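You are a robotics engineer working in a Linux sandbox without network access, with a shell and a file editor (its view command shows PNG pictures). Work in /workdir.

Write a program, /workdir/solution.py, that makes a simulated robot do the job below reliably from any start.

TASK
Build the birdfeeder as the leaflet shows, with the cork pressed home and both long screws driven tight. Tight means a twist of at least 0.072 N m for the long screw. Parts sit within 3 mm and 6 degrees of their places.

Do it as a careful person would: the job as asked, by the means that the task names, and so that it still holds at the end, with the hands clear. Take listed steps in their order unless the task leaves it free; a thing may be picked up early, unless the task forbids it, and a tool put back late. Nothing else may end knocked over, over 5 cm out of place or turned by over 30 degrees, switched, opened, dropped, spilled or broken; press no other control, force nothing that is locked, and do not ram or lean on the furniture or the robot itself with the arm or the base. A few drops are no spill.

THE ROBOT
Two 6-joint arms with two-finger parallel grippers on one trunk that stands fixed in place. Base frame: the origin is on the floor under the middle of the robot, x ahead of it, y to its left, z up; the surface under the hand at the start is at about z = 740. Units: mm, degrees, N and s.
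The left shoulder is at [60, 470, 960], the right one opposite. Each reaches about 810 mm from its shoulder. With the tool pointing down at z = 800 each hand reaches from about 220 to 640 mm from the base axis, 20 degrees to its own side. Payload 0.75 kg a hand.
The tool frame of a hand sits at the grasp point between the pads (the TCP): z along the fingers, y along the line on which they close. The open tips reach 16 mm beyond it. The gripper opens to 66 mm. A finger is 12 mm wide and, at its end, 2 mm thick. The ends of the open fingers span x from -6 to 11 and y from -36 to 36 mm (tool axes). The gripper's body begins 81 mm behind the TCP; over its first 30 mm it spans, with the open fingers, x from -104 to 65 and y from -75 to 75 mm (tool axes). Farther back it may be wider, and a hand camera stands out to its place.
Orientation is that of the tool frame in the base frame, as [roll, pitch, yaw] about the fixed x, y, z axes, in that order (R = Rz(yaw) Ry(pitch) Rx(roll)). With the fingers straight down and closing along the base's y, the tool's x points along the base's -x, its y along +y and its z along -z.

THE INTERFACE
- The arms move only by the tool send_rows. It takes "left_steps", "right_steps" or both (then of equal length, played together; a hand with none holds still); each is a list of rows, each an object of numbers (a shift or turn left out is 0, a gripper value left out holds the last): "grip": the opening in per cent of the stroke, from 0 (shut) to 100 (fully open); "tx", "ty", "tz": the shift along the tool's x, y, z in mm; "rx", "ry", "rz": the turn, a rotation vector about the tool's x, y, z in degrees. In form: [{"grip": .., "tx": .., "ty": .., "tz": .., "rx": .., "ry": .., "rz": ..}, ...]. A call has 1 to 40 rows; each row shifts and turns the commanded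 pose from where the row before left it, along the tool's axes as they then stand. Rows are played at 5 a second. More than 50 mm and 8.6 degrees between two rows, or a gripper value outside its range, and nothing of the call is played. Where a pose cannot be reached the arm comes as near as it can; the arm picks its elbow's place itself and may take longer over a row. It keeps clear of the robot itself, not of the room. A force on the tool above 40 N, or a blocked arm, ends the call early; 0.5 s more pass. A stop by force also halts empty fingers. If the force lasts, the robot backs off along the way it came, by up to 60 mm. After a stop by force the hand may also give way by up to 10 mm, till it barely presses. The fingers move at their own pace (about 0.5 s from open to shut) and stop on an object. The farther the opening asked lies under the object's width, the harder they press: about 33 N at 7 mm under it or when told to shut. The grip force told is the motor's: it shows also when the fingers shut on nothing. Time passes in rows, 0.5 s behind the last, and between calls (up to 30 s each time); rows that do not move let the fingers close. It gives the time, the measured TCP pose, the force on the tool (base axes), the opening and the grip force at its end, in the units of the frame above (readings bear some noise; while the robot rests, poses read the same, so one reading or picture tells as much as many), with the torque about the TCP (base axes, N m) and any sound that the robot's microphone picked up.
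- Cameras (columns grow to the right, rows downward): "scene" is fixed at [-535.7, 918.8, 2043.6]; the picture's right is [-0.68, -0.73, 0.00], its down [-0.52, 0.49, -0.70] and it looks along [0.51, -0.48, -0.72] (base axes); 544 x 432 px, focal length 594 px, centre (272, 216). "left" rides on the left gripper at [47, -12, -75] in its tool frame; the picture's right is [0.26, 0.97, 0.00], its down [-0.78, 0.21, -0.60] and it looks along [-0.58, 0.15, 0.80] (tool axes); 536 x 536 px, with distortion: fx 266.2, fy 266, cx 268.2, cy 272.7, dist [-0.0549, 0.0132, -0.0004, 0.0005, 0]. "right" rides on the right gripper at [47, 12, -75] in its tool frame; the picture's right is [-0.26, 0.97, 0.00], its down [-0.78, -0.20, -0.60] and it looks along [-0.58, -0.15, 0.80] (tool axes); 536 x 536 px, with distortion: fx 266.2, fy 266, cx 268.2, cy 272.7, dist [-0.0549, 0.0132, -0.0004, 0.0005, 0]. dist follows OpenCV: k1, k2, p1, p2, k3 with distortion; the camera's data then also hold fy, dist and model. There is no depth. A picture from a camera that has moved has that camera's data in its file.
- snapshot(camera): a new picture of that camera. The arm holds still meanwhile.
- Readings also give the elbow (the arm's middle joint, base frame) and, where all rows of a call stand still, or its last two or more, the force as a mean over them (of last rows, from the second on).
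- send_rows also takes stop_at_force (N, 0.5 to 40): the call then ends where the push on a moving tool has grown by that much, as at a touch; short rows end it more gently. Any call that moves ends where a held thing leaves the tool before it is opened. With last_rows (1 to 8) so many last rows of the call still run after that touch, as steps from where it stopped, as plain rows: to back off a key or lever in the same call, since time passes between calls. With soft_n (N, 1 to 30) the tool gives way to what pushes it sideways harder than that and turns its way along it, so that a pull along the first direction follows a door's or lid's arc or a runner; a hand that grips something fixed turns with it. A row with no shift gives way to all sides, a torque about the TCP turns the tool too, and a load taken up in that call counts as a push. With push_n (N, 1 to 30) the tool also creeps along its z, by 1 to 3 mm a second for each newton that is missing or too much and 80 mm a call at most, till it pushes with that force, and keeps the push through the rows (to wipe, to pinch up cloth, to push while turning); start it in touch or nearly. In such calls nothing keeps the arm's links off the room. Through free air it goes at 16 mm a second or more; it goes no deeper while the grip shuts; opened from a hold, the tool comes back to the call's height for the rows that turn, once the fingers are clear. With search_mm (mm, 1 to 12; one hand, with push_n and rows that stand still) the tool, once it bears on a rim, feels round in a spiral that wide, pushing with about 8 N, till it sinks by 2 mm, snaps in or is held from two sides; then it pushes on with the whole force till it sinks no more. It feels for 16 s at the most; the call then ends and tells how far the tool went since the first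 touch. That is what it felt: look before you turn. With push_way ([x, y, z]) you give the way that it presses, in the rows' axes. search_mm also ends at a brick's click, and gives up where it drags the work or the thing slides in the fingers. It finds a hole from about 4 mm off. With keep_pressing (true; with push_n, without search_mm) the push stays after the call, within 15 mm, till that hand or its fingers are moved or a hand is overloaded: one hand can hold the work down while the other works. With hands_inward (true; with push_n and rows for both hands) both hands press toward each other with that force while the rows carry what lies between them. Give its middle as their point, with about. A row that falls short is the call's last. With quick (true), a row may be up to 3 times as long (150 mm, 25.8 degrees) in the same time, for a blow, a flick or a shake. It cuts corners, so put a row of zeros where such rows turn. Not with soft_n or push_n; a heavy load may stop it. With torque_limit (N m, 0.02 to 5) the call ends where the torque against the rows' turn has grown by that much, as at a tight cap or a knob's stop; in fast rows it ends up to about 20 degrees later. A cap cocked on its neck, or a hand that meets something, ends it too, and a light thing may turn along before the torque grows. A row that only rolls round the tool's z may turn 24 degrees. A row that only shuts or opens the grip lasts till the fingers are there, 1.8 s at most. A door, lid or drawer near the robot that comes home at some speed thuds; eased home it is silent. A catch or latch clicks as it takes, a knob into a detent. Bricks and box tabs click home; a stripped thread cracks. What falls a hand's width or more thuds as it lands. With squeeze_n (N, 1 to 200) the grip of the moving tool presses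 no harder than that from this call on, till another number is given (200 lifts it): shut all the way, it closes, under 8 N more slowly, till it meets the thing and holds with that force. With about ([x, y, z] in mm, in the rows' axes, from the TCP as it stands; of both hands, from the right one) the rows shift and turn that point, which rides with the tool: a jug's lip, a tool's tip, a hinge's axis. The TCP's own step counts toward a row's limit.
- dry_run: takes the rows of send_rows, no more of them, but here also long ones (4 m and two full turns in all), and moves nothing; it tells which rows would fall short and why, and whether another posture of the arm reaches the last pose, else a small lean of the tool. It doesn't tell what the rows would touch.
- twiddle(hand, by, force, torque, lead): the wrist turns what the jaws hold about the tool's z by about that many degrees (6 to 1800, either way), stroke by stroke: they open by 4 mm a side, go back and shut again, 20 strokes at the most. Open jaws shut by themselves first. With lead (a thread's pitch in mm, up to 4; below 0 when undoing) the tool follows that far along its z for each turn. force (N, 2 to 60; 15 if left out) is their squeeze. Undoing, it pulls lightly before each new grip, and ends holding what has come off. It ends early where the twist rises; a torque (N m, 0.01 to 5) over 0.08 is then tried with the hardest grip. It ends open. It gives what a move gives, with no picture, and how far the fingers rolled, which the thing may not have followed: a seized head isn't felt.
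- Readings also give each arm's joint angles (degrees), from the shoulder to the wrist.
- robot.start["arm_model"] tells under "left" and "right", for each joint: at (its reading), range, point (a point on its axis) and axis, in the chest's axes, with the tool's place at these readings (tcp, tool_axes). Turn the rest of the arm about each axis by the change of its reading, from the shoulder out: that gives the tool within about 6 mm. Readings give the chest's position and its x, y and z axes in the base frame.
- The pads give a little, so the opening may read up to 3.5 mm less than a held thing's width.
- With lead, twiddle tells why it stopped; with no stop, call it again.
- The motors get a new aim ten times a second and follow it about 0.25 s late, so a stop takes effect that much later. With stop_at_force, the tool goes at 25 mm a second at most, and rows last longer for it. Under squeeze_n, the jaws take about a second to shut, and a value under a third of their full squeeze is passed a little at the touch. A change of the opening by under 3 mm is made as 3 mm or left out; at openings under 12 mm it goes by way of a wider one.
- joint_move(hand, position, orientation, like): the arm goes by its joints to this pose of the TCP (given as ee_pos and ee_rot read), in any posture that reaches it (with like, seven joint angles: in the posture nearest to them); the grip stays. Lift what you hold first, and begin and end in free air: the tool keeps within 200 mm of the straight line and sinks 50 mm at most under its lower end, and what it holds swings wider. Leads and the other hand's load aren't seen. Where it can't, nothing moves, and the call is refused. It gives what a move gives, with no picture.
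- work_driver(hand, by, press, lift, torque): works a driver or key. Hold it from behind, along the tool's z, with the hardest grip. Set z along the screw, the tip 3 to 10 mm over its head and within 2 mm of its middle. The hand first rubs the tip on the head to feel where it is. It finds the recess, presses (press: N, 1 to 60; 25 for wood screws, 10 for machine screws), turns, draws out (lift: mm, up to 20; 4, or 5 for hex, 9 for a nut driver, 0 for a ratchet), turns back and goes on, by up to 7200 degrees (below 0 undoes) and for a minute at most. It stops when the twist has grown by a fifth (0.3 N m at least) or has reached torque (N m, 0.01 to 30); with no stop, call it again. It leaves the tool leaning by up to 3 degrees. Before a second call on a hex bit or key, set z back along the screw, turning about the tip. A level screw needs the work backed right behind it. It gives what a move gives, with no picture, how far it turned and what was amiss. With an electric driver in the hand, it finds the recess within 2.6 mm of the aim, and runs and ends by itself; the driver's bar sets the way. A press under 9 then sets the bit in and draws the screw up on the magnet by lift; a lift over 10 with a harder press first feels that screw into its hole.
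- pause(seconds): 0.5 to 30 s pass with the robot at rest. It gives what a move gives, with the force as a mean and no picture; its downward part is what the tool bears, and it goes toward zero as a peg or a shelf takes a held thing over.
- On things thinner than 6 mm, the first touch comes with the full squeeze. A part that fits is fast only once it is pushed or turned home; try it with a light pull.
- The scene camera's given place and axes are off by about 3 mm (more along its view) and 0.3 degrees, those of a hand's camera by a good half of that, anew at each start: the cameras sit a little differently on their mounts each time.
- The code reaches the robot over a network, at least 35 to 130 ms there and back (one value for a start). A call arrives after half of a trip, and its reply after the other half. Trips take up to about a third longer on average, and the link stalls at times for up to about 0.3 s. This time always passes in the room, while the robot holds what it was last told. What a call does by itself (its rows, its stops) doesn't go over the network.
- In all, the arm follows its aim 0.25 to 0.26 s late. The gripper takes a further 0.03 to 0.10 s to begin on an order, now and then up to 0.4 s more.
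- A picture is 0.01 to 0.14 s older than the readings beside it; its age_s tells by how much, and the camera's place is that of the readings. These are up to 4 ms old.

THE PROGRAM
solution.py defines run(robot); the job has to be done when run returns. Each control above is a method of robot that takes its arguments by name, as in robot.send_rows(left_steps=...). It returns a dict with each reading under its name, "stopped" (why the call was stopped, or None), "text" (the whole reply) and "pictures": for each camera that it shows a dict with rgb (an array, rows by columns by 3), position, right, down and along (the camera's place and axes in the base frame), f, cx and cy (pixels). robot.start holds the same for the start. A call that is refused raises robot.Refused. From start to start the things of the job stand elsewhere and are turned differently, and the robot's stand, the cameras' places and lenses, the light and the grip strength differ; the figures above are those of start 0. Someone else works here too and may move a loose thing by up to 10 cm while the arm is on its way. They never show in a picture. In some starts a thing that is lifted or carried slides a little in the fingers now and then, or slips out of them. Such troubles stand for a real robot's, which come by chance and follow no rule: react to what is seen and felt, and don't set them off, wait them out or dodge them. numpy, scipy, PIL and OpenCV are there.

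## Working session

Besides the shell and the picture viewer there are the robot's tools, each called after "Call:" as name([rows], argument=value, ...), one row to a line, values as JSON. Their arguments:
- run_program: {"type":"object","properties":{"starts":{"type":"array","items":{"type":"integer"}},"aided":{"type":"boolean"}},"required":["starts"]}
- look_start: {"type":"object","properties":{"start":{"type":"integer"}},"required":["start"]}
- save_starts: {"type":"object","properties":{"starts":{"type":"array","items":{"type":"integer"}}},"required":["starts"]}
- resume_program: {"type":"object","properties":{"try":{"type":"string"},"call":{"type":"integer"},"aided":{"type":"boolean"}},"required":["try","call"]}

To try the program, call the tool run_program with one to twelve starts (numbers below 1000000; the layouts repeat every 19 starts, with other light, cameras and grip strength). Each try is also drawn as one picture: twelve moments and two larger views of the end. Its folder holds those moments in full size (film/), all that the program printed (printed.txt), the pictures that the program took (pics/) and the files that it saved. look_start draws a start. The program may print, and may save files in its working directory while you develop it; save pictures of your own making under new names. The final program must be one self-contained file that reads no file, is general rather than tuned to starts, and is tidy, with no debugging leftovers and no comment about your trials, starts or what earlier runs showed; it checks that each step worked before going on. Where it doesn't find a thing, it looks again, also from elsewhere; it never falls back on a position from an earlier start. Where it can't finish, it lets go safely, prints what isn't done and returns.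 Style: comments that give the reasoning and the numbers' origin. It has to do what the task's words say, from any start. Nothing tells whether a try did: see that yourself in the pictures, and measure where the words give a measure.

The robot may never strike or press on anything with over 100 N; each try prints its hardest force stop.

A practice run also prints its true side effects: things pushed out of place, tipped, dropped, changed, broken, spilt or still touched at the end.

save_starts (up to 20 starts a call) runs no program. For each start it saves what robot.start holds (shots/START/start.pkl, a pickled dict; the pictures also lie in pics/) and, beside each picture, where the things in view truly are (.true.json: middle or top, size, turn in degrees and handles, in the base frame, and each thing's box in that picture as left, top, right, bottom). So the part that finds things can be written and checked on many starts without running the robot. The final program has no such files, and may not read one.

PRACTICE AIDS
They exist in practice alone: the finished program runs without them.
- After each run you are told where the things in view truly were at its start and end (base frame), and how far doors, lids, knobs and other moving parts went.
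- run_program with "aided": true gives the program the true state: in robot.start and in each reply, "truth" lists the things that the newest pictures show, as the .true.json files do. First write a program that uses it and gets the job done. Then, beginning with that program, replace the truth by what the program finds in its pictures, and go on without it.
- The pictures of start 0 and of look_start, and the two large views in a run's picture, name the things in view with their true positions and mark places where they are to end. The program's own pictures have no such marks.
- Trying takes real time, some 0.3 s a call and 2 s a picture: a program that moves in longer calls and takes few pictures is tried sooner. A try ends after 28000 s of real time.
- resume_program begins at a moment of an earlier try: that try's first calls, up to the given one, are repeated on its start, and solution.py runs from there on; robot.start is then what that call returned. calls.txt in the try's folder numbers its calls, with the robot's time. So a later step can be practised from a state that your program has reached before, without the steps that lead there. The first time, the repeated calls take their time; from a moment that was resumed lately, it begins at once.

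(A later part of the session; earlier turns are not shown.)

```bash
cd /workdir; cat src/d_arm.py src/f_hand.py
```

```text
# ----------------------------------------------------------------------------
# Belief: one Kalman filter over the arms' hidden errors and the poses of all things.
# ----------------------------------------------------------------------------
class Belief:
    """Each member owns a block of the state and has locate(): its pose in the room, and how a change
    of the state twists that pose (in the room's axes)."""
    SIZE = 204  # two arms of 30 numbers, and up to 24 things of 6

    def __init__(self):
        self.P = np.zeros((self.SIZE, self.SIZE))
        self.members, self.used = [], 0

    def enter(self, member, deviations):
        member.block = slice(self.used, self.used + len(deviations))
        self.used += len(deviations)
        self.members.append(member)
        self.reset(member.block, deviations)

    def reset(self, block, deviations):
        self.P[block, :] = self.P[:, block] = 0
        self.loosen(block, deviations)

    def loosen(self, block, deviations):
        self.P[block, block] += np.diag(np.square(deviations)) if np.ndim(deviations) == 1 else deviations

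    def state(self):
        return self.P.copy(), [member.estimate() for member in self.members]

    def restore(self, state):
        self.P = state[0].copy()
        for member, estimate in zip(self.members, state[1]):
            member.estimate(estimate)

    def relative(self, a, b):
        """b's pose in a's frame (the room's if a is None), and how the state twists it in b's own axes."""
        T, J = b.locate()
        Ta, Ja = a.locate() if a else (np.eye(4), 0)
        return inv(Ta) @ T, adjoint(inv(T)) @ (J - Ja)

    def doubt(self, a, b):
        G = self.relative(a, b)[1]
        return G @ self.P @ G.T

    def learn(self, a, b, T, weight, pull=0.0):
        """Takes in that b's pose in a's frame is T, twisted by what solves weight @ twist = pull."""
        total = np.zeros(self.SIZE)
        for _ in range(3):
            now, G = self.relative(a, b)
            PG = self.P @ G.T
            gain = PG @ np.linalg.inv(np.eye(6) + weight @ G @ PG)
            step = gain @ (pull + weight @ (to_twist(inv(now) @ T) + G @ total)) - total
            total += step
            for member in self.members:
                member.nudge(step[member.block])
            if np.abs((G @ step)[3:]).max() < 0.3 * DEG:
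                break
        self.P -= gain @ weight @ PG.T
        self.P = (self.P + self.P.T) / 2


class Thing:
    """Its pose is kept in its parent's frame: the room (None), a hand, or the thing that it sits in."""

    def __init__(self, belief, kind, T, deviations, parent=None):
        self.belief, self.kind, self.shape, self.T, self.parent = belief, kind, kind.shape, T, parent
        self.seat = None     # its place in the base's frame, once it sits there
        self.home = None     # the rack or block that it was taken from, and its pose in that
        self.lost = False
        belief.enter(self, deviations)

    def nudge(self, step):
        if step.any():
            self.T = self.T @ from_twist(step)

    def estimate(self, T=None):
        self.T = self.T if T is None else T
        return self.T

    def carriers(self):
        """Itself, and all that it rests in."""
        return [self] + (self.parent.carriers() if isinstance(self.parent, Thing) else [self.parent])

    def missing(self):
        return any(isinstance(carrier, Thing) and carrier.lost for carrier in self.carriers())

    def pose(self):
        return self.parent.pose() @ self.T if self.parent else self.T

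    def locate(self):
        T, J = self.parent.locate() if self.parent else (np.eye(4), np.zeros((6, Belief.SIZE)))
        T = T @ self.T
        J[:, self.block] += adjoint(T)
        return T, J

    def pass_to(self, parent, deviations):
        """Changes the parent and keeps the pose, which the change disturbs by about the deviations."""
        self.T, G = self.belief.relative(parent, self)
        P = self.belief.P
        P[self.block, :] = G @ P
        P[:, self.block] = P @ G.T
        self.parent = parent
        self.belief.loosen(self.block, deviations)

    def put(self, parent, T, deviations):
        self.parent, self.T = parent, T
        self.belief.reset(self.block, deviations)


# ----------------------------------------------------------------------------
# The arms. Link lengths and joint ranges are those of robot.start["arm_model"].
# ----------------------------------------------------------------------------
UPPER_ARM, FOREARM, WRIST = np.array([60.0, 0, 300]), 300.0, 199.8
LOWEST, HIGHEST = np.array([-175, -104, 2, -175, 8, -175]), np.array([175, 70, 178, 175, 126, 175])
REACH = 594.0  # of 606: closer to the stretched arm the elbow swings far for every millimetre
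TIP = np.array([3.5, 0, 16])  # the middle of the fingers' ends
OPENING = 66.0

# The gripper in the tool frame, from the task's figures and from its outline in the hand cameras.
# A finger's y counts outward from its pad.
FINGER = ([(x, y, 16) for x in (-1.2, 8.7) for y in (0, 1.5)] + [(-23, 5.5, -53), (-23, 27, -53), (20, 5, -37), (20, 22, -37)],
          [(x, y, z) for x, z in ((19, -42), (26, -45), (28, -52), (20, -75), (-30, -75), (-30, -64), (-23, -53))
           for y in (6.5, 26.5)])
GRIPPER_BODY = [box(-38, 28, -76, 76, -108, -75, False), box(-40, 30, -25, 25, -170, -108, False),
                box(-120, -40, -26, 26, -146, -89, False)]

# The stand's table-like top as the robot keeps clear of it, and each arm's turret on it.
STAND = Shape([box(-100, 175, -700, 700, 770, 837, False)] + [drum(95, 2, 837, 1000, (60, s * 470)) for s in SIGNS])


def rotation_y(a):
    c, s = math.cos(a), math.sin(a)
    return np.array([[c, 0, s], [0, 1, 0], [-s, 0, c]])


def rotation_z(a):
    c, s = math.cos(a), math.sin(a)
    return np.array([[c, -s, 0], [s, c, 0], [0, 0, 1]])


class Arm:
    """q holds the six joint angles as they are read. The true arm differs by `error`: an offset and a
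    scale error at each joint, a twist of the arm on its stand, one of the camera on the hand, and a
    small twist of the hand that changes with the posture and stands for everything else."""
    WANDER = spread(0.3, 0.04)
    DEVIATIONS = np.r_[0.7, 0.7, 0.7, 2.5, 2.5, 2.5, [0.12] * 6, spread(4, 0.2), spread(1.5, 0.2), WANDER]

    def __init__(self, belief, name, start):
        self.belief, self.name, self.side = belief, name, 1 if name == 'left' else -1
        self.shoulder = np.array([60.0, 470.0 * self.side, 960.0])
        self.error = np.zeros(30)
        belief.enter(self, self.DEVIATIONS)
        self.held, self.shapes = None, {}
        self.q = self.solve(self.reading(start), strict=False)
        self.width = start[name + '_grip_width']
        self.mount = inv(self.reading(start)) @ given_pose(start['pictures'][name])
        self.lens = Lens(start['pictures'][name])
        self.clarity = 1.0   # how clearly its camera shows edges, against a sharp one

    def reading(self, reply):
        axes = Rotation.from_euler('xyz', reply[self.name + '_ee_rot'], degrees=True).as_matrix()
        return pose(reply[self.name + '_ee_pos'], axes)

    def links(self, q):
        """The ideal arm: its tool pose, and a point and the axis of each joint."""
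        a = np.asarray(q) * DEG
        turret = rotation_z(-self.side * a[0])
        fore = turret @ rotation_y(a[1] + a[2])
        rolled = fore @ rotation_z(-self.side * a[3])
        hand = rolled @ rotation_y(a[4]) @ rotation_z(-self.side * a[5])
        elbow = self.shoulder + turret @ rotation_y(a[1]) @ UPPER_ARM
        wrist = elbow + FOREARM * fore[:, 2]
        points = np.array([self.shoulder, self.shoulder, elbow, wrist, wrist, wrist])
        axes = np.array([-self.side * EZ, turret[:, 1], turret[:, 1], -self.side * fore[:, 2], rolled[:, 1],
                         -self.side * hand[:, 2]])
        return pose(wrist + WRIST * hand[:, 2], hand), points, axes

    def solve(self, T, strict=True):
        """The ideal arm's joint angles, elbow up; None where the wrist is out of reach."""
        x, y, z = T[:3, 3] - WRIST * T[:3, 2] - self.shoulder
        span, upper = math.sqrt(x * x + y * y + z * z), math.hypot(60, 300)
        if strict and not 120 < span < REACH:
            return None
        azimuth, slope = math.atan2(y, x), math.atan2(math.hypot(x, y), z)
        lower = slope - math.acos(min(1, (upper ** 2 + span ** 2 - FOREARM ** 2) / (2 * upper * span))) - math.atan2(60, 300)
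        fore = slope + math.acos(min(1, (FOREARM ** 2 + span ** 2 - upper ** 2) / (2 * FOREARM * span)))
        R = (rotation_z(azimuth) @ rotation_y(fore)).T @ T[:3, :3]
        return np.array([-self.side * azimuth, lower, fore - lower, -self.side * math.atan2(R[1, 2], R[0, 2]),
                         math.acos(np.clip(R[2, 2], -1, 1)), -self.side * math.atan2(R[2, 1], -R[2, 0])]) / DEG

    def footing(self):
        return pose(self.shoulder) @ from_twist(self.error[12:18]) @ pose(-self.shoulder)

    def bent(self, q):
        return q + self.error[:6] + self.error[6:12] * q / 100

    def pose(self, q=None):
        """Where the tool truly is."""
        return self.footing() @ self.links(self.bent(self.q if q is None else q))[0] @ from_twist(self.error[24:])

    def joints_for(self, T, margin=3.0):
        """The readings at which the tool truly is at T, or None."""
        q = self.solve(inv(self.footing()) @ T @ inv(from_twist(self.error[24:])))
        if q is None:
            return None
        q = (q - self.error[:6]) / (1 + self.error[6:12] / 100)
        return q if (q > LOWEST + margin).all() and (q < HIGHEST - margin).all() and abs(q[3]) < 120 else None

    def locate(self, q=None):
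        q = self.q if q is None else q
        _, points, axes = self.links(self.bent(q))
        T, footing = self.pose(q), self.footing()
        joints = adjoint(footing) @ np.c_[np.cross(points, axes), axes].T * DEG
        J = np.zeros((6, Belief.SIZE))
        J[:, self.block] = np.c_[joints, joints * q / 100, adjoint(footing @ pose(self.shoulder)), np.zeros((6, 6)), adjoint(T)]
        return T, J

    def camera_on_hand(self):
        return self.mount @ from_twist(self.error[18:24])

    def nudge(self, step):
        self.error += step

    def estimate(self, error=None):
        self.error = self.error if error is None else error.copy()
        return self.error.copy()

    def moved_to(self, q):
        """What was learnt of the posture's own error fades over some 40 degrees of joint travel."""
        keep = math.exp(-np.linalg.norm(q - self.q) / 40)
        block = slice(self.block.stop - 6, self.block.stop)
        self.error[24:] *= keep
        self.belief.P[block, :] *= keep
        self.belief.P[:, block] *= keep
        self.belief.loosen(block, self.WANDER * math.sqrt(1 - keep ** 2))
        self.q = q

    def fingers(self, width):
        return [np.array(points) * (1, s, 1) + (0, s * width / 2, 0) for s in SIGNS for points in FINGER]

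    def gripper(self, width=None):
        width = int(round(self.width if width is None else width))
        if width not in self.shapes:
            camera = box(28, 65, -12 * self.side - 14, -12 * self.side + 14, -98, -67, False)
            self.shapes[width] = Shape([Hull(points) for points in self.fingers(width)] + GRIPPER_BODY + [camera])
        return self.shapes[width]

    def load(self):
        return [(self.held.shape, self.held.T)] if self.held else []

    def bones(self, q):
        """Points along the upper arm, forearm and wrist; the links are some 40 mm thick around them."""
        T, points, _ = self.links(self.bent(q))
        return np.vstack([np.linspace(points[1], points[2], 6)[2:], np.linspace(points[2], points[3], 11)[1:],
                          apply(T, (0, 0, -165))])


# ----------------------------------------------------------------------------
# Driving an arm.
# ----------------------------------------------------------------------------
class Trouble(Exception):
    """A step did not work out; it may be tried again."""


DOWN = np.diag([-1.0, 1, -1])
FAST, STEADY, SLOW = 34.0, 12.0, 3.0  # mm a row


def facing(yaw, pitch=0.0, roll=0.0):
    """Tool axes: fingers down, camera looking along the yaw; the pitch swings the fingers that way."""
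    return turn(EZ, yaw) @ turn(EY, -pitch) @ turn(EX, roll) @ DOWN


def size_of(step):
    """A step's length in mm, where the 8.6 degrees allowed to a row count as its 50 mm."""
    twist = to_twist(step)
    return max(np.linalg.norm(twist[:3]), np.linalg.norm(twist[3:]) / DEG * 50 / 8.6)


class Hand(Arm):
    """Each joint is a spring with friction. It trails its aim by a sag, in proportion to gravity's
    torque, and by a band in the direction of travel. Both are added to the aims beforehand; the
    figures are from slow moves to and fro. A millimetre of scatter on each axis remains. A third of it
    belongs to the posture: that share of each free move's error goes into the trim."""
    SAG = np.array([0, 0.16, 0.17, 0.8, 0.31, 0])           # degrees per N m
    BAND = np.array([0.28, 0.12, 0.43, 0.12, 0.11, 0.32])   # degrees; the shoulder's grows with its load

    def __init__(self, bench, name):
        super().__init__(bench.belief, name, bench.robot.start)
        self.bench, self.grasp = bench, None
        self.aim, self.trim = None, np.zeros(3)              # the commanded pose, while it is known

    def lag(self, q, way):
        T, points, axes = self.links(q)
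        weights = [((points[1] + points[2]) / 2, 0.8, 2), ((points[2] + points[3]) / 2, 0.6, 3), (apply(T, (0, 0, -120)), 0.9, 6)]
        if self.held:
            weights.append((apply(T @ self.held.T, self.held.shape.middle), self.held.kind.mass, 6))
        torque = np.zeros(6)
        for at, mass, joints in weights:
            arm = at - points[:joints]
            torque[:joints] += 9.81e-3 * mass * (axes[:joints, 1] * arm[:, 0] - axes[:joints, 0] * arm[:, 1])
        return (self.BAND + np.r_[0, 0.09 * abs(torque[1]), np.zeros(4)]) * way - self.SAG * torque

    def aim_for(self, q, way=0):
        return shifted(self.links(q + self.lag(q, way))[0], self.trim)

    def grip_of(self, width):
        return float(np.clip(width / OPENING * 100, 0, 100))

    def send(self, rows, **options):
        return self.bench.call('send_rows', **{self.name + '_steps': rows}, **options)

    def resume(self):
        """Makes the commanded pose known: rows only tell changes, a joint move tells the pose itself."""
        aim = self.aim_for(self.q)
        self.bench.call('joint_move', hand=self.name, position=aim[:3, 3].tolist(), like=np.insert(self.q, 2, 0).tolist(),
                        orientation=Rotation.from_matrix(aim[:3, :3]).as_euler('xyz', degrees=True).tolist())
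        self.aim = aim

    def play(self, aims, width=None, **options):
        """Sends the commanded poses as rows. A stop, by force or because a held thing is lost, is trouble."""
        rows = []
        for aim in aims:
            for left in range(math.ceil(size_of(inv(self.aim) @ aim) / 48 + 1e-9), 0, -1):
                twist = to_twist(inv(self.aim) @ aim) / left
                rows.append(dict(zip(('tx', 'ty', 'tz', 'rx', 'ry', 'rz'), np.r_[twist[:3], twist[3:] / DEG].tolist())))
                self.aim = self.aim @ from_twist(twist)
        if width is not None:
            rows[0]['grip'] = self.grip_of(width)
        for first in range(0, len(rows), 40):
            reply = self.send(rows[first:first + 40], **options)
            if reply['stopped']:
                self.aim = self.reading(reply)
                raise Trouble(f"the {self.name} arm was stopped: {reply['stopped']}")

    def run(self, rows, width=None, touch=False):
        """Plays joint angles, a row each. The last row takes the band away again, or the joints would creep on."""
        if self.aim is None:
            self.resume()
        self.trim = self.trim * math.exp(-np.linalg.norm(rows[-1] - self.q) / 30)
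        way, aims = np.zeros(6), []
        for before, q in zip([self.q, *rows], rows):
            way = np.clip(way + (q - before) / 0.08, -1, 1)
            aims.append(self.aim_for(q, way))
        self.play(aims + [aims[-1]] * 2 + [self.aim_for(rows[-1])], width)
        if not touch:
            self.trim = self.trim + np.clip((self.links(rows[-1])[0] - self.links(self.q)[0])[:3, 3], -3, 3) / 3

    def follow(self, path, speed, width=None, touch=False):
        """Runs along joint waypoints, easing in and out."""
        path = np.vstack([self.q, path])
        poses = [self.links(q)[0] for q in path]
        steps = [max(size_of(inv(a) @ b), 5 * np.abs(dq).max()) for a, b, dq in zip(poses, poses[1:], np.diff(path, axis=0))]
        length = np.r_[0, np.cumsum(steps)]
        t = np.linspace(0, 1, 3 + math.ceil(1.5 * length[-1] / speed))[1:]
        self.run(np.stack([np.interp(length[-1] * t * t * (3 - 2 * t), length, joint) for joint in path.T], 1), width, touch)

    def trace(self, poses):
        """Goes slowly from pose to pose, with a row's rest at each so that no corner is cut."""
        rows = [self.q]
        for start, goal in zip([self.pose(), *poses], poses):
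            count = 2 if np.linalg.norm((goal - start)[:2, 3]) < 3 else 3
            twist = to_twist(inv(start) @ goal)
            rows += [self.joints_for(start @ from_twist(twist * min(k / count, 1)), 1.0) for k in range(1, count + 2)]
        if any(q is None for q in rows):
            raise Trouble(f'the {self.name} arm cannot reach')
        self.run(rows[1:], touch=True)

    def straight(self, start, goal, margin=1.0):
        """Joint waypoints along a straight line of the true tool, or None."""
        twist = to_twist(inv(start) @ goal)
        count = 1 + int(size_of(from_twist(twist)) / 12)
        path = [self.joints_for(start @ from_twist(twist * (k + 1) / count), margin) for k in range(count)]
        return None if any(q is None for q in path) else path

    def standoff(self, T, by):
        """The pose drawn back along the fingers and, where that is out of reach, toward the camera's side."""
        poses = (T @ pose((aside, 0, -by)) for aside in (0, 10, 20, 40, 70) if aside < by)
        return next((back for back in poses if self.joints_for(back) is not None), None)

    def go(self, goal, speed=STEADY, width=None, touch=False):
        path = None if goal is None else self.straight(self.pose(), goal)
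        if path is None:
            raise Trouble(f'the {self.name} arm cannot reach')
        self.follow(path, speed, width, touch)

    def firm_way(self, point=TIP):
        """The way to aim so that the springy joints press the point straight down; both in the tool's axes."""
        T, points, axes = self.links(self.q)
        moves = np.cross(axes, apply(T, point) - points)
        return T[:3, :3].T @ unit(-(self.SAG * moves[:, 2]) @ moves)

    def withdraw(self, by):
        """A shift in the tool's axes, after a call that has moved the commanded pose by itself."""
        self.aim = None
        self.send([dict(zip(('tx', 'ty', 'tz'), (by / 3).tolist()))] * 3)

    def open_to(self, width):
        reply = self.send([{'grip': self.grip_of(width)}])
        return reply[self.name + '_grip_width']
```

```bash
cd /workdir; cat src/g_space.py src/h_bench.py src/j_survey.py
```

```text
# ----------------------------------------------------------------------------
# Room to move.
# ----------------------------------------------------------------------------
LINK = 42.0      # an arm's half thickness
BERTH = 22.0     # kept on journeys: the tool trails its aim and cuts corners by some 10 mm


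class Space:
    """What one hand has to keep clear of: the table, the stand, solids as (shape, pose), and the other
    arm in some postures. A load is a (shape, pose in the hand)."""

    def __init__(self, hand, solids, other=None, postures=(), furniture=True):
        self.hand, self.solids, self.furniture = hand, list(solids), furniture
        self.bones = np.vstack([other.bones(q) for q in postures]) if postures else np.zeros((0, 3))
        for q in postures:
            self.solids += [(shape, other.pose(q) @ T) for shape, T in [(other.gripper(OPENING), np.eye(4))] + other.load()]
        self.middles = np.array([apply(T, shape.middle) for shape, T in self.solids]).reshape(-1, 3)
        self.radii = np.array([shape.radius for shape, _ in self.solids])

    def gaps(self, q, width, load=(), enough=BERTH):
        """The room to each obstacle, up to enough."""
        hand = self.hand
        T, gripper, bones = hand.pose(q), hand.gripper(width), hand.bones(q)
        if self.furniture:
            # The robot keeps its commanded pose off the stand by itself, and then stops short.
            yield gap(STAND, np.eye(4), gripper, hand.aim_for(q), enough + 3) - 3
        for shape, at in [(gripper, T)] + [(shape, T @ held) for shape, held in load]:
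            if self.furniture:
                yield apply(at, shape.corners)[:, 2].min() - TABLE
                yield gap(STAND, np.eye(4), shape, at, enough + 2) - 2
            for k in np.flatnonzero(np.linalg.norm(self.middles - apply(at, shape.middle), axis=1)
                                    < self.radii + shape.radius + enough):
                yield gap(shape, at, *self.solids[k], enough)
            if len(self.bones):
                yield shape.distance(apply(inv(at), self.bones)).min() - LINK
        apart = np.linalg.norm(self.middles[:, None] - bones, axis=2).min(1, initial=np.inf)
        for k in np.flatnonzero(apart < self.radii + LINK + enough):
            shape, at = self.solids[k]
            yield shape.distance(apply(inv(at), bones)).min() - LINK
        yield np.linalg.norm(self.bones[:, None] - bones, axis=2).min(initial=np.inf) - 2 * LINK

    def room(self, q, width, load=(), enough=BERTH):
        return min(enough, *self.gaps(q, width, load, enough))

    def crowding(self, q, width, load=(), least=0.5):
        """A cost for every obstacle within 12 mm; infinite where one is closer than `least`."""
        cost = 0.0
        for room in self.gaps(q, width, load, 12.0):
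            if room < least:
                return math.inf
            cost += (max(12 - room, 0) / 8) ** 3
        return cost

    def raised(self, q, by):
        """The joints with the tool shifted, and drawn toward the shoulder where it is then out of reach."""
        T = shifted(self.hand.links(q)[0], by)
        wrist = T[:3, 3] - WRIST * T[:3, 2] - self.hand.shoulder
        beyond = np.linalg.norm(wrist[:2]) - math.sqrt(max((REACH - 10) ** 2 - wrist[2] ** 2, 0))
        q_up = self.hand.solve(shifted(T, -max(beyond, 0) * unit(wrist * (1, 1, 0))), strict=False)
        return np.clip(q + wrap(q_up - q), LOWEST + 5, HIGHEST - 5)

    def route(self, start, goal, width, load=(), tries=60, berth=BERTH):
        """Joint waypoints by way of a point over either end, with the corners cut: as low as gives the full
        berth, which grows from what there is at the ends. Then by points drawn at random; None if all fail."""
        ends = [self.room(q, width, load) - 1.5 for q in (start, goal)]
        random = np.random.default_rng(0)
        rises = [(a * EZ, b * EZ) for a, b in ((0, 0), (40, 40), (90, 40), (40, 90), (100, 100), (170, 40), (40, 170),
                                               (170, 170), (250, 100), (100, 250), (260, 260))]
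        rises += [random.uniform((-1, -1, 0.3), (1, 1, 1.6), (2, 3)) * random.uniform(30, 200, (2, 1)) for _ in range(tries)]
        for first, second in rises:
            corners = np.array([start, self.raised(start, first), self.raised(goal, second), goal])
            path = np.vstack([np.linspace(a, b, 1 + int(np.abs(b - a).max() / 2), endpoint=False)
                              for a, b in zip(corners, corners[1:])] + [goal])
            for _ in range(8):
                path[1:-1] = (path[:-2] + path[1:-1] + path[2:]) / 3
            poses = [self.hand.links(q)[0] for q in path]
            length = np.r_[0, np.cumsum([size_of(inv(a) @ b) for a, b in zip(poses, poses[1:])])]
            need = np.minimum(berth - 0.1, np.minimum(ends[0] + np.maximum(length - 20, 0) / 6,
                                                      ends[1] + np.maximum(length[-1] - length - 20, 0) / 6))
            if all(room >= need[k] for k in random.permutation(len(path)) for room in self.gaps(path[k], width, load)):
                return path[1:]
        return None


# ----------------------------------------------------------------------------
# The bench: both hands and all things found so far.
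# ----------------------------------------------------------------------------
# Till the table has been searched, everything up to the height of a standing driver counts as taken,
# and so does the far side, where the leaflet leans.
UNSEEN = [(Shape([box(150, 900, -700, 700, TABLE, TABLE + 230, False)], step=50), np.eye(4)),
          (Shape([box(650, 900, -700, 700, TABLE, TABLE + 270, False)], step=50), np.eye(4))]
FEWEST = 20.0   # pixels of edge; fewer tell nothing


class Bench:
    def __init__(self, robot):
        self.robot, self.belief, self.things, self.unseen = robot, Belief(), [], UNSEEN
        self.left, self.right = self.hands = Hand(self, 'left'), Hand(self, 'right')

    def call(self, control, **arguments):
        try:
            reply = getattr(self.robot, control)(**arguments)
        except self.robot.Refused as refusal:
            raise Trouble(f'{control} was refused: {refusal}') from None
        if reply.get('heard'): note('heard', reply['heard'])  # DEV
        for hand in self.hands:
            if hand.name + '_ee_pos' in reply:
                hand.moved_to(hand.solve(hand.reading(reply), strict=False))
                hand.width = reply[hand.name + '_grip_width']
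        return reply

    def other(self, hand):
        return self.right if hand is self.left else self.left

    def of(self, kind):
        return [thing for thing in self.things if thing.kind is kind]

    def solids(self, without=()):
        """The things that are in no hand, but for those named and what rests in them."""
        return self.unseen + [(thing.shape, thing.pose()) for thing in self.things
                              if not thing.missing() and not {*thing.carriers()} & {*without, *self.hands}]

    def space(self, hand, without=(), postures=None):
        """The other arm counts where it stands, unless other postures, or none, are given."""
        other = self.other(hand)
        return Space(hand, self.solids(without), other, [other.q] if postures is None else postures)

    def make_way(self, hand, postures):
        """Parks the other arm if it is near any of the postures."""
        other = self.other(hand)
        space = Space(hand, [], other, [other.q], furniture=False)
        if any(space.room(q, OPENING, hand.load(), 30) < 30 for q in postures if q is not None):
            self.park(other)

    def travel(self, hand, goal, width=None, may_park=True):
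        """Takes the hand to the joint angles; the other arm makes way if it has to. Out of a narrow place
        it goes slowly, and then needs less of a berth."""
        if goal is None:
            raise Trouble(f'the {hand.name} arm cannot reach')
        widest, speed = max(hand.width, width or 0), FAST if hand.held is None else 0.75 * FAST
        for berth in (BERTH, BERTH, 12, 7, 3):
            path = self.space(hand).route(hand.q, goal, widest, hand.load(), berth=berth)
            if path is not None:
                note('berth', berth) if berth < BERTH else 0  # DEV
                return hand.follow(path, speed * (berth / BERTH) ** 0.7, width)
            if may_park:
                self.park(self.other(hand))
        raise Trouble(f'no free way for the {hand.name} arm')

    def visit(self, hand, postures):
        """Takes the empty hand to the first of the postures that has a free way; tells whether one had."""
        for q in postures:
            if q is hand.q:
                return True
            path = self.space(hand).route(hand.q, q, OPENING, tries=10)
            if path is not None:
                hand.follow(path, FAST, OPENING)
                return True
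        return False

    def park(self, hand):
        """Takes the hand to its own side, high up."""
        goal = hand.joints_for(pose((290, 470 * hand.side, 1070), facing(0)))
        if np.abs(goal - hand.q).max() > 5:
            self.travel(hand, goal, may_park=False)

    def snap(self, hand):
        picture = self.call('snapshot', camera=hand.name)['pictures'][hand.name]
        hand.moved_to(hand.solve(given_pose(picture) @ inv(hand.mount), strict=False))
        return View(hand, picture, hand.q, hand.width)

    def add(self, kind, T, deviations, parent=None):
        self.things.append(Thing(self.belief, kind, T, deviations, parent))
        return self.things[-1]

    def screens(self, point, thing=None):
        """What may hide the thing from a viewpoint: the other things and the other gripper, in the camera's frame."""
        other, back = self.other(point.arm), inv(point.pose())
        solids = [(t.shape, t.pose()) for t in self.things if t is not thing and not t.missing()] + [(other.gripper(), other.pose())]
        return [(shape, back @ T) for shape, T in solids]

    def match(self, view, thing, guess=None):
        """The thing's fit in the view; None if it does not show there. Low views show fewer of its edges
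        than those from above, by which it was found."""
        expected, doubt = self.belief.relative(view, thing)[0], self.belief.doubt(view, thing)
        match = view.match(thing.shape, expected, doubt, self.screens(view, thing), guess, 8 if guess is None else 12)
        return match if match and match.support >= min(thing.kind.least, 0.32) and match.length >= FEWEST else None

    def absorb(self, views, thing, guess=None):
        """Learns from each view in turn; tells how many pixels of edge then fit in all."""
        matches = []
        for view in views:
            matches.append(self.match(view, thing, guess))
            if matches[-1]:
                self.belief.learn(view, thing, matches[-1].T, matches[-1].weight, matches[-1].pull)
        matches[:-1] = [match and self.match(view, thing) for view, match in zip(views, matches[:-1])]
        return sum(match.length for match in matches if match)

    def measure(self, views, thing, upset=None):
        """Learns from the views; tells whether they show the thing. upset: the covariance of a disturbance
        that it may have had, which is believed only if it brings clearly more edges to fit."""
        before = self.belief.state()
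        was = [self.belief.relative(view, thing)[0] for view in views]  # DEV
        length = self.absorb(views, thing)
        # The larger a thing, the more of its edges may fit somewhere by chance.
        chance = 2 * math.sqrt(thing.shape.half[:2].prod()) / 3
        needed = max(1.12 * length + 15 if thing.seat is None else 1.2 * length + 15 + chance, FEWEST + chance)
        best = self.belief.state()
        steady = length  # DEV
        for first in range(0 if upset is None else len(views)):
            self.belief.restore(before)
            self.belief.loosen(thing.block, upset)
            moved = self.absorb(views[first:] + views[:first], thing)
            if moved > needed:
                length, needed, best = moved, moved, self.belief.state()
        self.belief.restore(best)
        note('  see', ''.join(view.arm.name[0] for view in views), thing.kind.name, 'MOVED %d >' % steady if steady != length else '', int(length), tw(inv(was[0]) @ self.belief.relative(views[0], thing)[0]))  # DEV
        for k, view in enumerate(views): record(len(views) - 1 - k, thing.kind.name, was[k], self.belief.relative(view, thing)[0])  # DEV
        return length > 0


# ----------------------------------------------------------------------------
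# The survey: views from above, which calibrate the arms on the base and cover the table.
# ----------------------------------------------------------------------------
LOW, HIGH = (170, -500), (750, 590)   # the corners of the table's part that is within reach
CELLS = np.array([(x, y, TABLE + 15.0) for x in range(LOW[0] + 10, HIGH[0], 25) for y in range(LOW[1], HIGH[1], 25)])
# Large and plain things first: each hides its own edges from the search for the next.
STOCK = ((LEAFLET, 1), (ROOF, 1), (DRIVER, 1), (DRIVER_BLOCK, 1), (SCREW_BLOCK, 1), (PERCH_RACK, 1), (GABLE, 2), (WEDGE, 1),
         (PANE_RACK, 1), (PERCH, 2), (CORK, 1), (HANGER, 1))


def lying(kind, mm, degrees):
    """The deviations of a thing that rests on the table; a round one has no yaw to be unsure of."""
    return spread((mm, mm, 0.2), (0.1, 0.1, degrees if kind.symmetry > 15 else 0.1))


class Survey:
    def __init__(self, bench):
        self.bench, self.views, self.base = bench, [], None
        self.seen = np.zeros(len(CELLS))
        self.outlooks = {hand: self.draw_outlooks(hand) for hand in bench.hands}

    def draw_outlooks(self, hand):
        """Viewpoints drawn at random high over the hand's side: joints, how well each cell shows, camera."""
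        space, random, found = Space(hand, UNSEEN), np.random.default_rng(1), []
        point = Viewpoint(hand, hand.q, OPENING)
        while len(found) < 400:
            x, y, z, yaw, pitch, roll = random.uniform((200, -20, 1010, -130, -25, -20), (560, 560, 1090, 130, 35, 20))
            point.q = hand.joints_for(pose((x, y * hand.side, z), facing(yaw, pitch, roll)), margin=12)
            if point.q is not None and point.q[4] > 25 and abs(point.q[3]) < 70 and space.room(point.q, OPENING) >= BERTH:
                found.append((point.q, self.quality(point), point.pose()))
        return found

    @staticmethod
    def quality(point):
        """For each cell: 1 where a millimetre of it covers 0.6 pixels or more."""
        T = point.pose()
        sight = CELLS - T[:3, 3]
        density = point.lens.focal[0] ** 2 * -sight[:, 2] / np.linalg.norm(sight, axis=1) ** 3
        return np.minimum(density / 0.6 ** 2, 1) * point.shows(apply(inv(T), CELLS))

    def view_from(self, hand, merit):
        """Takes a picture from the outlook of most merit for the way there. None is used twice."""
        outlooks = self.outlooks[hand]
        outlooks.sort(key=lambda outlook: merit(*outlook) / (1 + np.abs(outlook[0] - hand.q).max() / 250))
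        q = outlooks.pop()[0]
        self.bench.make_way(hand, [q])
        self.bench.travel(hand, q, OPENING)
        self.views.append(self.bench.snap(hand))
        self.seen += self.quality(self.views[-1])
        return self.views[-1]

    def calibrate(self, hand):
        """Four views of the base from unlike postures. Till then the camera may be 6 degrees off, so the
        base is searched for in each picture anew. A sharp camera gives it a support of 0.7."""
        point, postures, supports = Viewpoint(hand, hand.q, OPENING), [], []
        middle = np.linalg.norm(CELLS[:, :2] - (460, 20), axis=1) < 200

        def merit(q, cells, camera):
            if self.base is None:
                return np.minimum(cells, np.maximum(1.2 - self.seen, 0.1))[middle].sum()
            points = apply(inv(camera) @ self.base.T, BASE.shape.wire[::20])
            unlike = min([80] + [np.linalg.norm((q - p) * (1, 1, 1, 1.5, 1.5, 0.5)) for p in postures])
            return point.shows(points).mean() ** 3 / np.linalg.norm(points.mean(0)) * unlike

        for _ in range(9):
            support = self.sight_base(self.view_from(hand, merit))
            if support:
                postures.append(hand.q)
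                supports.append(support)
            if len(postures) == 4:
                hand.clarity = min(np.median(supports) / 0.7, 1.0)
                return
        raise Trouble(f'the {hand.name} camera did not find the base')

    def sight_base(self, view):
        """The support for the base in the view, or 0. Wrong fits stay under 0.4; a blurred right one has 0.45."""
        centre, span = (np.array([460, 20]), 200) if self.base is None else (self.base.T[:2, 3], 110)
        for T, _ in Chart([view], centre - span, centre + span, blur=4).places(BASE, 2):
            guess, doubt = inv(view.pose()) @ T, np.diag(spread(20, 5) ** 2)
            match = view.match(BASE.shape, guess, doubt, search=12)
            if match and match.support > 0.42 and match.length > 500:
                if self.base is None:
                    self.base = self.bench.add(BASE, T, lying(BASE, 30, 10))
                elif np.linalg.norm((T - self.base.T)[:2, 3]) > 45:
                    self.base.put(None, T, lying(BASE, 30, 10))
                turned = abs(wrap(yaw_of(T) - yaw_of(self.base.T))) > 90
                return match.support * (self.bench.absorb([view], self.base, match.T @ flat(0, 0, 0, 180 * turned)) > 0)
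        return 0

    def cover(self, hand, wanted, worth):
        """More views while one brings that many cells nearer to what is wanted of each."""
        def gain(q, cells, camera):
            return np.minimum(cells, np.maximum(wanted - self.seen, 0)).sum()

        while max(gain(*outlook) for outlook in self.outlooks[hand]) > worth:
            view = self.view_from(hand, gain)
            if self.base.parent is None and not self.base.lost:
                self.bench.absorb([view], self.base)

    def examine(self, kind, T, thing=None):
        """The support that the four best views give to a thing near that pose, and the pose that they fit."""
        sights = []
        for view in self.views:
            expected, screens = inv(view.pose()) @ T, self.bench.screens(view, thing)[:-1]
            rows = view.visible(kind.shape, expected, screens, stride=4)
            if len(rows) > 3:
                sights.append((Edges(view.lens, rows, expected, 4 * kind.shape.step).share.sum(), view, expected, screens))
        shown, due, twist = 1e-6, 100.0, np.zeros(6)
        for _, view, expected, screens in sorted(sights, key=lambda sight: -sight[0])[:4]:
            match = view.match(kind.shape, expected, np.diag(spread((4, 4, 1.5), (0.4, 0.4, 3)) ** 2), screens)
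            if match:
                shown, due = shown + match.length, due + match.length / max(match.support, 1e-3)
                twist += match.length * to_twist(inv(expected) @ match.T)
        return shown / due, T @ from_twist(twist / shown * (1, 1, 0, 0, 0, 1))

    def fits_in(self, kind, T):
        """No two things share a place, but for a driver's shaft and the hole in its block."""
        drivers = self.bench.of(DRIVER) if kind is DRIVER_BLOCK else []
        if drivers and np.abs(np.abs(apply(inv(T), drivers[0].pose()[:3, 3])[:2]) - (41.5, 0)).max() > 12:
            return False
        return all(gap(kind.shape, T, thing.shape, thing.pose(), 0) > -3.5
                   for thing in self.bench.things if not thing.missing() and thing not in drivers)

    def find(self, kind, count, low=LOW, high=HIGH):
        """Up to that many poses of things of the kind that are not known yet."""
        known = [(thing.shape, thing.pose()) for thing in self.bench.things if not thing.missing()]
        if kind is LEAFLET:
            places = Chart(self.views, (600, -100), (900, 450), known, reach=220).places(kind, 12, (-125, -55))
        else:
            places = Chart(self.views, low, high, known).places(kind, 12)
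        turns = (0, 180) if kind is GABLE else (0,)
        rated = []
        for T, score in places:
            # A clear favourite needs no rivals; the leaflet's long edge leaves it free to slide.
            sure = sum(support > 1.5 * kind.least for _, support, _ in rated) >= count
            if score < 0.04 or sure and score < (0.8 if kind is LEAFLET else 0.9) * places[count - 1][1]:
                break
            support, T = max((self.examine(kind, T @ flat(0, 0, 0, yaw)) for yaw in turns), key=lambda fit: fit[0])
            if support > kind.least and self.fits_in(kind, T):
                rated.append((score * support ** 2, support, T))
        found = []
        for merit, support, T in sorted(rated, key=lambda rating: -rating[0]):
            note('find', kind.name, merit / support ** 2, support, T[:3, 3], yaw_of(T))  # DEV
            if all(gap(kind.shape, T, kind.shape, other, 0) >= 0 and np.linalg.norm((T - other)[:3, 3]) > 10 for other in found):
                found.append(T)
        return found[:count]

    def fill(self, holder):
        """Racks and blocks tell where their contents stand; the close look before a grasp confirms it."""
        add = self.bench.add
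        if holder.kind is PANE_RACK:
            for s in SIGNS:
                add(PANE, pose((0, s * 30, 7.8)), spread((2, 0.5, 0.3), (1, 0.1, 0.3)), holder)
        elif holder.kind is SCREW_BLOCK:
            for s in SIGNS:
                add(SCREW, pose((s * 25, 0, 6)), spread(0.4, (0.25, 0.25, 0.1)), holder)
        elif holder.kind is DRIVER_BLOCK:
            driver, = self.bench.of(DRIVER)
            x = math.copysign(41.5, apply(inv(holder.T), driver.T[:3, 3])[0])
            driver.put(holder, pose((x, 0, 6)), spread(1, (0.7, 0.7, 3)))
            add(HAND_DRIVER, pose((-x, 0, 0)), spread(1, 1), holder)

    def take_stock(self):
        """Finds everything; while something is missing the table is covered more densely."""
        bench = self.bench
        bench.park(bench.right)
        for wanted in (1.8, 3.0, 4.2):
            for hand in bench.hands:
                if wanted < 2:
                    self.calibrate(hand)
                self.cover(hand, wanted * (CELLS[:, 1] > (0 if hand is bench.left else -np.inf)), 25)
                bench.park(hand)
            for kind, count in STOCK:
                if len(bench.of(kind)) < count and (kind is not DRIVER_BLOCK or bench.of(DRIVER)):
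                    for T in self.find(kind, count - len(bench.of(kind))):
                        self.fill(bench.add(kind, T, lying(kind, 3, 2)))
            missing = [kind.name for kind, count in STOCK if len(bench.of(kind)) < count]
            if not missing:
                bench.unseen, self.views = [], []
                return
        raise Trouble('not found: ' + ', '.join(missing))

    def find_again(self, thing):
        """Looks for a thing that did not show where it was thought to be: there and around first, then everywhere."""
        last, bench = thing.pose()[:2, 3], self.bench
        self.views, self.seen = [], np.zeros(len(CELLS))
        for reach, wanted in ((170, 1.8), (300, 2.5), (1200, 3.0)):
            near = np.abs(CELLS[:, :2] - last).max(1) < reach
            for hand in sorted(bench.hands, key=lambda hand: -hand.side * last[1]):
                if hand.held is None:
                    self.cover(hand, wanted * near, 0.08 * min(near.sum(), 300))
            thing.lost = False
            support, T = self.examine(thing.kind, thing.pose(), thing)
            note('still', thing.kind.name, support)  # DEV
            if support > 1.2 * thing.kind.least:
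                thing.T = thing.T @ inv(thing.pose()) @ T
                bench.belief.loosen(thing.block, lying(thing.kind, 2, 2))
                return
            thing.lost = True
            for T in self.find(thing.kind, 1, np.maximum(last - reach, LOW), np.minimum(last + reach, HIGH)):
                thing.put(None, T, lying(thing.kind, 3, 2))
                thing.lost = False
                return
        raise Trouble(f'the {thing.kind.name} is lost')
```

```bash
cd /workdir; cat src/l_moves.py
```

```text
# ----------------------------------------------------------------------------
# Setting a held part in.
# ----------------------------------------------------------------------------
def offset(T, wanted):
    """How a pose lies against the wanted one: the shift in the room's axes, and the turn in degrees."""
    return T[:3, 3] - wanted[:3, 3], to_twist(T @ inv(wanted))[3:] / DEG


def misfit(shape, T, wanted):
    """The largest shift of the shape's lowest corners, along each of the wanted pose's axes."""
    foot = shape.corners[shape.corners[:, 2] < shape.corners[:, 2].min() + 7]
    return np.abs(apply(inv(wanted) @ T, foot) - foot).max(0)


class Approach:
    """A held thing over its seat, which is given in the pose that frame() tells; the supports are the
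    things that this pose rests on. Where it can, the other hand comes to watch from the side."""

    def __init__(self, handling, hand, goal, frame, supports):
        self.handling, self.hand, self.thing, self.goal = handling, hand, hand.held, goal
        self.frame, self.supports = frame, supports
        bench, watcher = handling.bench, handling.bench.other(hand)
        hover, lowest = self.tool(self.over(goal.entry + HOVER)), self.tool(self.over(goal.short))
        postures = [None if T is None else hand.joints_for(T)
                    for T in (hover, lowest, hand.standoff(lowest, hand.grasp.depth + 45))]
        bench.make_way(hand, postures)
        bench.travel(hand, postures[0])
        T = self.over(goal.entry + 3)
        nearest = min(supports[1:] or supports, key=lambda support: np.linalg.norm((support.pose() - T)[:3, 3]))
        points = watch_points(bench, watcher, self.thing, T, nearest, [q for q in postures if q is not None])
        self.eyes = [hand, watcher] if bench.visit(watcher, [q for _, q in points[:8]]) else [hand]
        if self.thing.kind is SCREW:
            self.eyes.reverse()  # its own hand's camera looks along the way that it swings
        self.observe()

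    def place(self, move=np.eye(4)):
        return self.frame() @ self.goal.seat @ move @ self.goal.likeness

    def over(self, height, aside=(0, 0)):
        return self.place(pose((*aside, height)))

    def tool(self, T):
        return T @ inv(self.thing.T)

    def height(self):
        return (self.thing.pose() - self.place())[2, 3]

    def miss(self, aside=(0, 0)):
        """How far the thing's tip, or the worse of its screw holes, is off its line."""
        points = [(s * GABLE_X * (self.thing.kind in (ROOF, HANGER)), 0, 0) for s in SIGNS]
        return np.linalg.norm((apply(self.thing.pose(), points) - apply(self.over(0, aside), points))[:, :2], axis=1).max()

    def observe(self):
        if self.thing.kind is SCREW:
            # A newton on its tip turns it between the pads, so what was known of it counts for little.
            self.thing.belief.loosen(self.thing.block, self.handling.upset(self.thing))
        seen = self.handling.look(self.eyes, *self.supports, self.thing)
        note('  off', tw(inv(self.place()) @ self.thing.pose()), 'sd', sds(self.thing.belief.doubt(self.supports[0], self.thing)))  # DEV
        if not seen:
            raise Trouble(f'the {self.thing.kind.name} does not show in the hand')

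    def go(self, height, aside=(0, 0), speed=SLOW, touch=True):
        self.hand.go(self.tool(self.over(height, aside)), speed, touch=touch)
        note('  go', height, tw(inv(self.over(height)) @ self.thing.pose()))  # DEV

    def align(self, height, tolerance, aside=(0, 0)):
        """Up to three moves through free air, each of which also improves the hand's trim."""
        for _ in range(3):
            if abs(self.height() - height) < 2.5 and self.miss(aside) < tolerance:
                return
            self.go(height, aside, touch=False)

    def touched(self):
        """After a touch the base may have slid a little."""
        if self.supports[0].kind is BASE:
            self.thing.belief.loosen(self.supports[0].block, lying(BASE, 1.2, 0.6) * (1, 1, 0, 0, 0, 1))
        self.observe()

    def lift_out(self):
        if self.height() < self.goal.entry + 5:
            self.hand.go(shifted(self.hand.pose(), (self.goal.entry + 8 - self.height()) * EZ), STEADY / 2, touch=True)

    def splay(self):
        """The gables' outward lean in all, in degrees; a pane's end that has missed its groove makes 3.5 or more."""
        return -sum(to_twist(inv(t.seat) @ t.T)[4] for t in self.supports if t.kind is GABLE) / DEG

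    def stroke(self, sign):
        return [self.tool(self.place(move)) for move in stroke(self.thing.kind, sign)]

    def slide_in(self):
        """Either end may go first: the one that is easier on the arm, and the other after a failure."""
        hand, thing = self.hand, self.thing
        strains = {sign: max(strain(hand, T) for T in self.stroke(sign)) for sign in SIGNS}
        signs = sorted(SIGNS, key=strains.get)
        signs = [sign for sign in signs if strains[sign] < 10] or signs[:1]
        for attempt in range(4):
            sign = signs[attempt % len(signs)]
            hand.go(self.stroke(sign)[0], STEADY / 2)
            self.observe()
            self.handling.settle(hand, lambda: self.stroke(sign)[0], 1.8, 2)
            hand.trace(self.stroke(sign)[1:])
            self.touched()
            note('  splay', self.splay())  # DEV
            if misfit(thing.shape, thing.pose(), self.over(min(self.height(), 0)))[2] < STROKES[thing.kind][1] and self.splay() < 2:
                return
            self.lift_out()
        raise Trouble(f'the {thing.kind.name} does not go in')

    def lay_on(self):
        """Nothing guides roof and hanger along the ridge, and sliding them would tilt the gables. They are
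        set down and lifted again till their holes are within the screws' play, 1.5 mm, of their line."""
        self.go(5, touch=False)
        self.observe()
        for attempt in range(8):
            tolerance = 1.4 + 0.1 * attempt
            self.align(4, tolerance)
            self.go(-2)
            if self.miss() < tolerance:
                self.touched()
                if self.miss() < tolerance + 0.2 and self.height() < 2.5:
                    return
        raise Trouble(f'the {self.thing.kind.name} does not lie true')

    def peck(self, rim, depths=(5, 11), tolerance=1.2):
        """Lowers a shaft from just over a hole's rim, a short way first: pressed on the rim, the arm springs
        aside. Where it stops, it is lifted and measured again, and later aimed a millimetre off, all round."""
        for attempt in range(8):
            aside = (attempt > 2) * np.array([math.cos(2.4 * attempt), math.sin(2.4 * attempt)])
            self.align(rim + 3, 2.5 * tolerance, aside)
            self.observe()
            self.align(rim + 3, tolerance, aside)
            for depth in depths:
                self.go(rim - depth, aside)
                if self.height() > rim - depth + 3.2:
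                    break
            else:
                return
        raise Trouble(f'the {self.thing.kind.name} does not go in')

    def sink(self):
        """The rest of the way down a groove or hole, in steps that keep a jam's force under 25 N."""
        for height in np.linspace(self.height(), self.goal.short, 2 + int((self.height() - self.goal.short) / 25))[1:]:
            self.go(height, speed=STEADY / 2)
            if self.height() > height + 6:
                raise Trouble(f'the {self.thing.kind.name} sticks')

    def lower(self):
        """If it fails, the thing is drawn straight out again, so that no later move drags the work along."""
        kind, entry = self.thing.kind, self.goal.entry
        try:
            if self.supports[0].kind is not BASE:
                self.peck(entry)
            elif kind in STROKES:
                self.slide_in()
            elif kind is CORK:
                self.peck(entry, (7,), 2.0)
            elif kind is SCREW:
                self.peck(entry)
                # Under hanger and roof comes the gable's rim, which stands true on the base.
                self.frame = self.supports[0].pose
                self.peck(GABLE_HEIGHT)
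            else:
                self.lay_on()
            if entry > 10:
                self.sink()
        except Trouble:
            self.lift_out()
            raise


# ----------------------------------------------------------------------------
# Handling: taking a thing, carrying it and letting go, each step checked by eye.
# ----------------------------------------------------------------------------
class Handling:
    def __init__(self, robot):
        self.bench = Bench(robot)
        self.survey = Survey(self.bench)
        self.belief, self.base = self.bench.belief, None

    def upset(self, thing):
        """The covariance of what may have befallen a thing unnoticed: a slide in the fingers, a tilt in its
        seat, a nudge on the table."""
        if thing.parent in self.bench.hands:
            return scatter_about(inv(thing.T) @ pose(thing.parent.grasp.contact), spread((3, 0.3, 3), (1.5, 5, 1.5)))
        if thing.kind is SCREW and thing.parent is self.base:
            return np.diag(np.square(spread((0.3, 0.3, 6), (0.4, 0.4, 0.1))))
        if thing.kind is SCREW:
            return None  # the block is fixed and holds it straight
        if thing.seat is None:
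            return np.diag(np.square(lying(thing.kind, 6, 4) if thing.parent is None else spread(2.5, 2)))
        if thing.kind in (GABLE, ROOF, HANGER):
            return np.diag(np.square(spread(0.3, (0.3, 3, 0.3)) if thing.kind is GABLE else lying(thing.kind, 3, 2)))
        return None

    def look(self, eyes, *things):
        """A picture from each of these hands. What a thing rests in is measured before it; tells whether the
        last thing was seen."""
        views = [self.bench.snap(hand) for hand in eyes]
        order = [carrier for thing in things for carrier in reversed(thing.carriers()) if isinstance(carrier, Thing)]
        return {thing: self.bench.measure(views, thing, self.upset(thing)) for thing in dict.fromkeys(order)}[things[-1]]

    def review(self, thing, anchor, *others):
        """Looks at a thing from where an empty hand sees it best against the anchor; tells whether it shows."""
        hands = [hand for hand in self.bench.hands if hand.held is None]
        points = {hand: watch_points(self.bench, hand, thing, thing.pose(), anchor)[:8] for hand in hands}
        for hand in sorted(hands, key=lambda hand: points[hand][0][0] if points[hand] else math.inf):
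            if self.bench.visit(hand, [q for _, q in points[hand]]) and self.look([hand], anchor, *others, thing):
                return True
        return False

    def settle(self, hand, target, tolerance, tries=3):
        """Small moves till the fingers' ends are within the tolerance of where target() has them."""
        for _ in range(tries):
            error = apply(hand.pose(), TIP) - apply(target(), TIP)
            note('  settle', error)  # DEV
            if np.linalg.norm(error / tolerance) < 1:
                return
            hand.go(target(), SLOW)

    def reach_for(self, hand, thing, grasp):
        """Brings the open fingers round the thing. False if it was not where the plan had it."""
        planned = thing.pose() @ grasp.T

        def target():
            return thing.pose() @ grasp.T

        def still_there():
            if not self.look([hand], thing):
                thing.lost = True
            shift, turned = offset(target(), planned)
            return not thing.lost and np.linalg.norm(shift) < 14 and np.linalg.norm(turned) < 9

        postures = [hand.joints_for(T) for T in (hand.standoff(planned, grasp.depth + LOOK), planned)]
        self.bench.make_way(hand, postures)
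        self.bench.travel(hand, postures[0], OPENING)
        if not still_there():
            return False
        hand.go(hand.standoff(target(), grasp.depth), width=grasp.opening)
        if not still_there():
            return False
        self.settle(hand, lambda: hand.standoff(target(), grasp.depth), (3, 3, 5))
        hand.go(target(), STEADY / 2)
        self.settle(hand, target, (2.5, 2.5, 1.2 if thing.kind in (WEDGE, PERCH, CORK, HANGER) else 2.5))
        return True

    def close_on(self, hand, thing, grasp):
        """The pads centre the thing and turn its faces to theirs."""
        width = hand.open_to(0)
        note('grip', thing.kind.name, width, tw(inv(grasp.T) @ inv(thing.pose()) @ hand.pose()))  # DEV
        if not grasp.holds(width):
            hand.open_to(grasp.opening)
            thing.lost = True
            raise Trouble(f'the grasp missed the {thing.kind.name}')
        contact = grasp.T @ pose(grasp.contact)
        if thing.parent and thing.parent.kind not in (BASE, ROOF):
            thing.home = thing.parent, thing.T
        thing.pass_to(hand, scatter_about(contact, spread((0.4, 3, 0.4), (3, 0.7, 4)) * (1 + 2 * grasp.rough)))
        squared, firm = adjoint(inv(contact)), spread((30, 0.2, 30), (2, 30, 0.4)) * (1 + 5 * grasp.rough)
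        self.belief.learn(hand, thing, inv(grasp.T), squared.T @ np.diag(firm ** -2.0) @ squared)
        hand.held, hand.grasp, thing.seat = thing, grasp, None

    def take(self, hand, thing, grasp):
        if self.reach_for(hand, thing, grasp):
            self.close_on(hand, thing, grasp)
            hand.go(shifted(hand.pose(), thing.kind.lift * EZ), STEADY / 2, touch=True)
            if thing.kind is not SCREW:
                self.look([hand], thing)

    def let_go(self, hand, parent, deviations):
        """The aim is first taken back to where the hand is, or it would spring forward as it opens."""
        thing, grasp = hand.held, hand.grasp
        hand.play([hand.aim_for(hand.q)])
        thing.pass_to(parent, deviations)
        hand.held = None
        hand.open_to(min(grasp.opening, grasp.size + 10))
        start = hand.pose()
        backs = [hand.standoff(start, grasp.depth + more) for more in (10, 25, 45)]
        hand.go(next((back for back in reversed(backs) if back is not None), None))
        hand.open_to(OPENING)

    def set_down(self, hand, goal):
        """Puts the held thing on the table."""
        thing = hand.held
        postures = [hand.joints_for(shifted(goal.T, height * EZ) @ inv(thing.T)) for height in (HOVER, 0)]
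        self.bench.make_way(hand, postures)
        self.bench.travel(hand, postures[0])
        self.look([hand], thing)
        hand.go(shifted(goal.T, -1.5 * EZ) @ inv(thing.T), STEADY / 2, touch=True)
        self.let_go(hand, None, spread(1, 1))
        T = thing.pose()
        thing.put(None, flat(*T[:2, 3], TABLE, yaw_of(T)) @ thing.kind.rests[0], lying(thing.kind, 3, 3))
        thing.lost = not self.look([hand], thing)

    def put_back(self, hand):
        """Stands the held thing in the rack or block that it came from."""
        holder, T = hand.held.home
        Approach(self, hand, Goal(holder.pose() @ T, 2 * holder.shape.half[2] - T[2, 3], T), holder.pose, [holder]).lower()
        self.let_go(hand, holder, spread(0.6, 0.5))

    def anchors(self, kind):
        """The seated parts that a part of that kind rests on or passes through."""
        kinds = {PANE: [GABLE], ROOF: [GABLE], CORK: [ROOF], HANGER: [ROOF], SCREW: [ROOF, HANGER]}.get(kind, [])
        return [thing for thing in self.bench.things if thing.kind in kinds and thing.seat is not None]

    def feeder(self, kind):
        """The base's pose as it counts for that kind. Roof and hanger lie loose and a little off: the cork
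        goes with the roof, hanger and screws midway between all the holes that have to line up."""
        frames = [a.pose() @ inv(a.seat) for a in self.anchors(kind) if a.kind is not GABLE]
        frames += [self.base.pose()] * (kind is not CORK or not frames)
        ends = np.mean([apply(T, [(s * GABLE_X, 0, RIDGE) for s in SIGNS]) for T in frames], 0)
        return flat(*ends.mean(0)[:2], self.base.pose()[2, 3], heading(ends[1] - ends[0]))

    def seat(self, hand, goal):
        """Sets the held part in, lets go, and looks whether it sits. The cork stands proud till it is
        pressed, and a screw till it is driven."""
        thing, kind = hand.held, hand.held.kind
        approach = Approach(self, hand, goal, lambda: self.feeder(kind), [self.base] + self.anchors(kind))
        approach.lower()
        wanted = inv(self.base.pose()) @ approach.place()
        self.let_go(hand, approach.supports[-1] if kind is CORK else self.base, spread(0.6, 0.5))
        if kind is SCREW:
            thing.put(self.base, shifted(wanted, -EZ), spread((0.3, 0.3, 1.2), (0.4, 0.4, 0.1)))
        elif kind in STROKES:
            thing.put(self.base, wanted, spread((0.4, 0.4, 0.3), 0.3))
        seen = self.look(approach.eyes, *approach.supports, thing) or self.review(thing, approach.supports[-1], *approach.supports)
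        miss = misfit(thing.shape, thing.pose(), approach.place())
        note('seated?', thing.kind.name, miss, tw(inv(self.base.pose() @ goal.seat @ goal.likeness) @ thing.pose()))  # DEV
        if not seen:
            thing.lost = True
        elif (miss < {CORK: (3, 3, 11), SCREW: (3, 3, 18)}.get(kind, 2.5)).all() and (kind is not PANE or approach.splay() < 2.5):
            thing.seat = goal.seat @ goal.likeness
```

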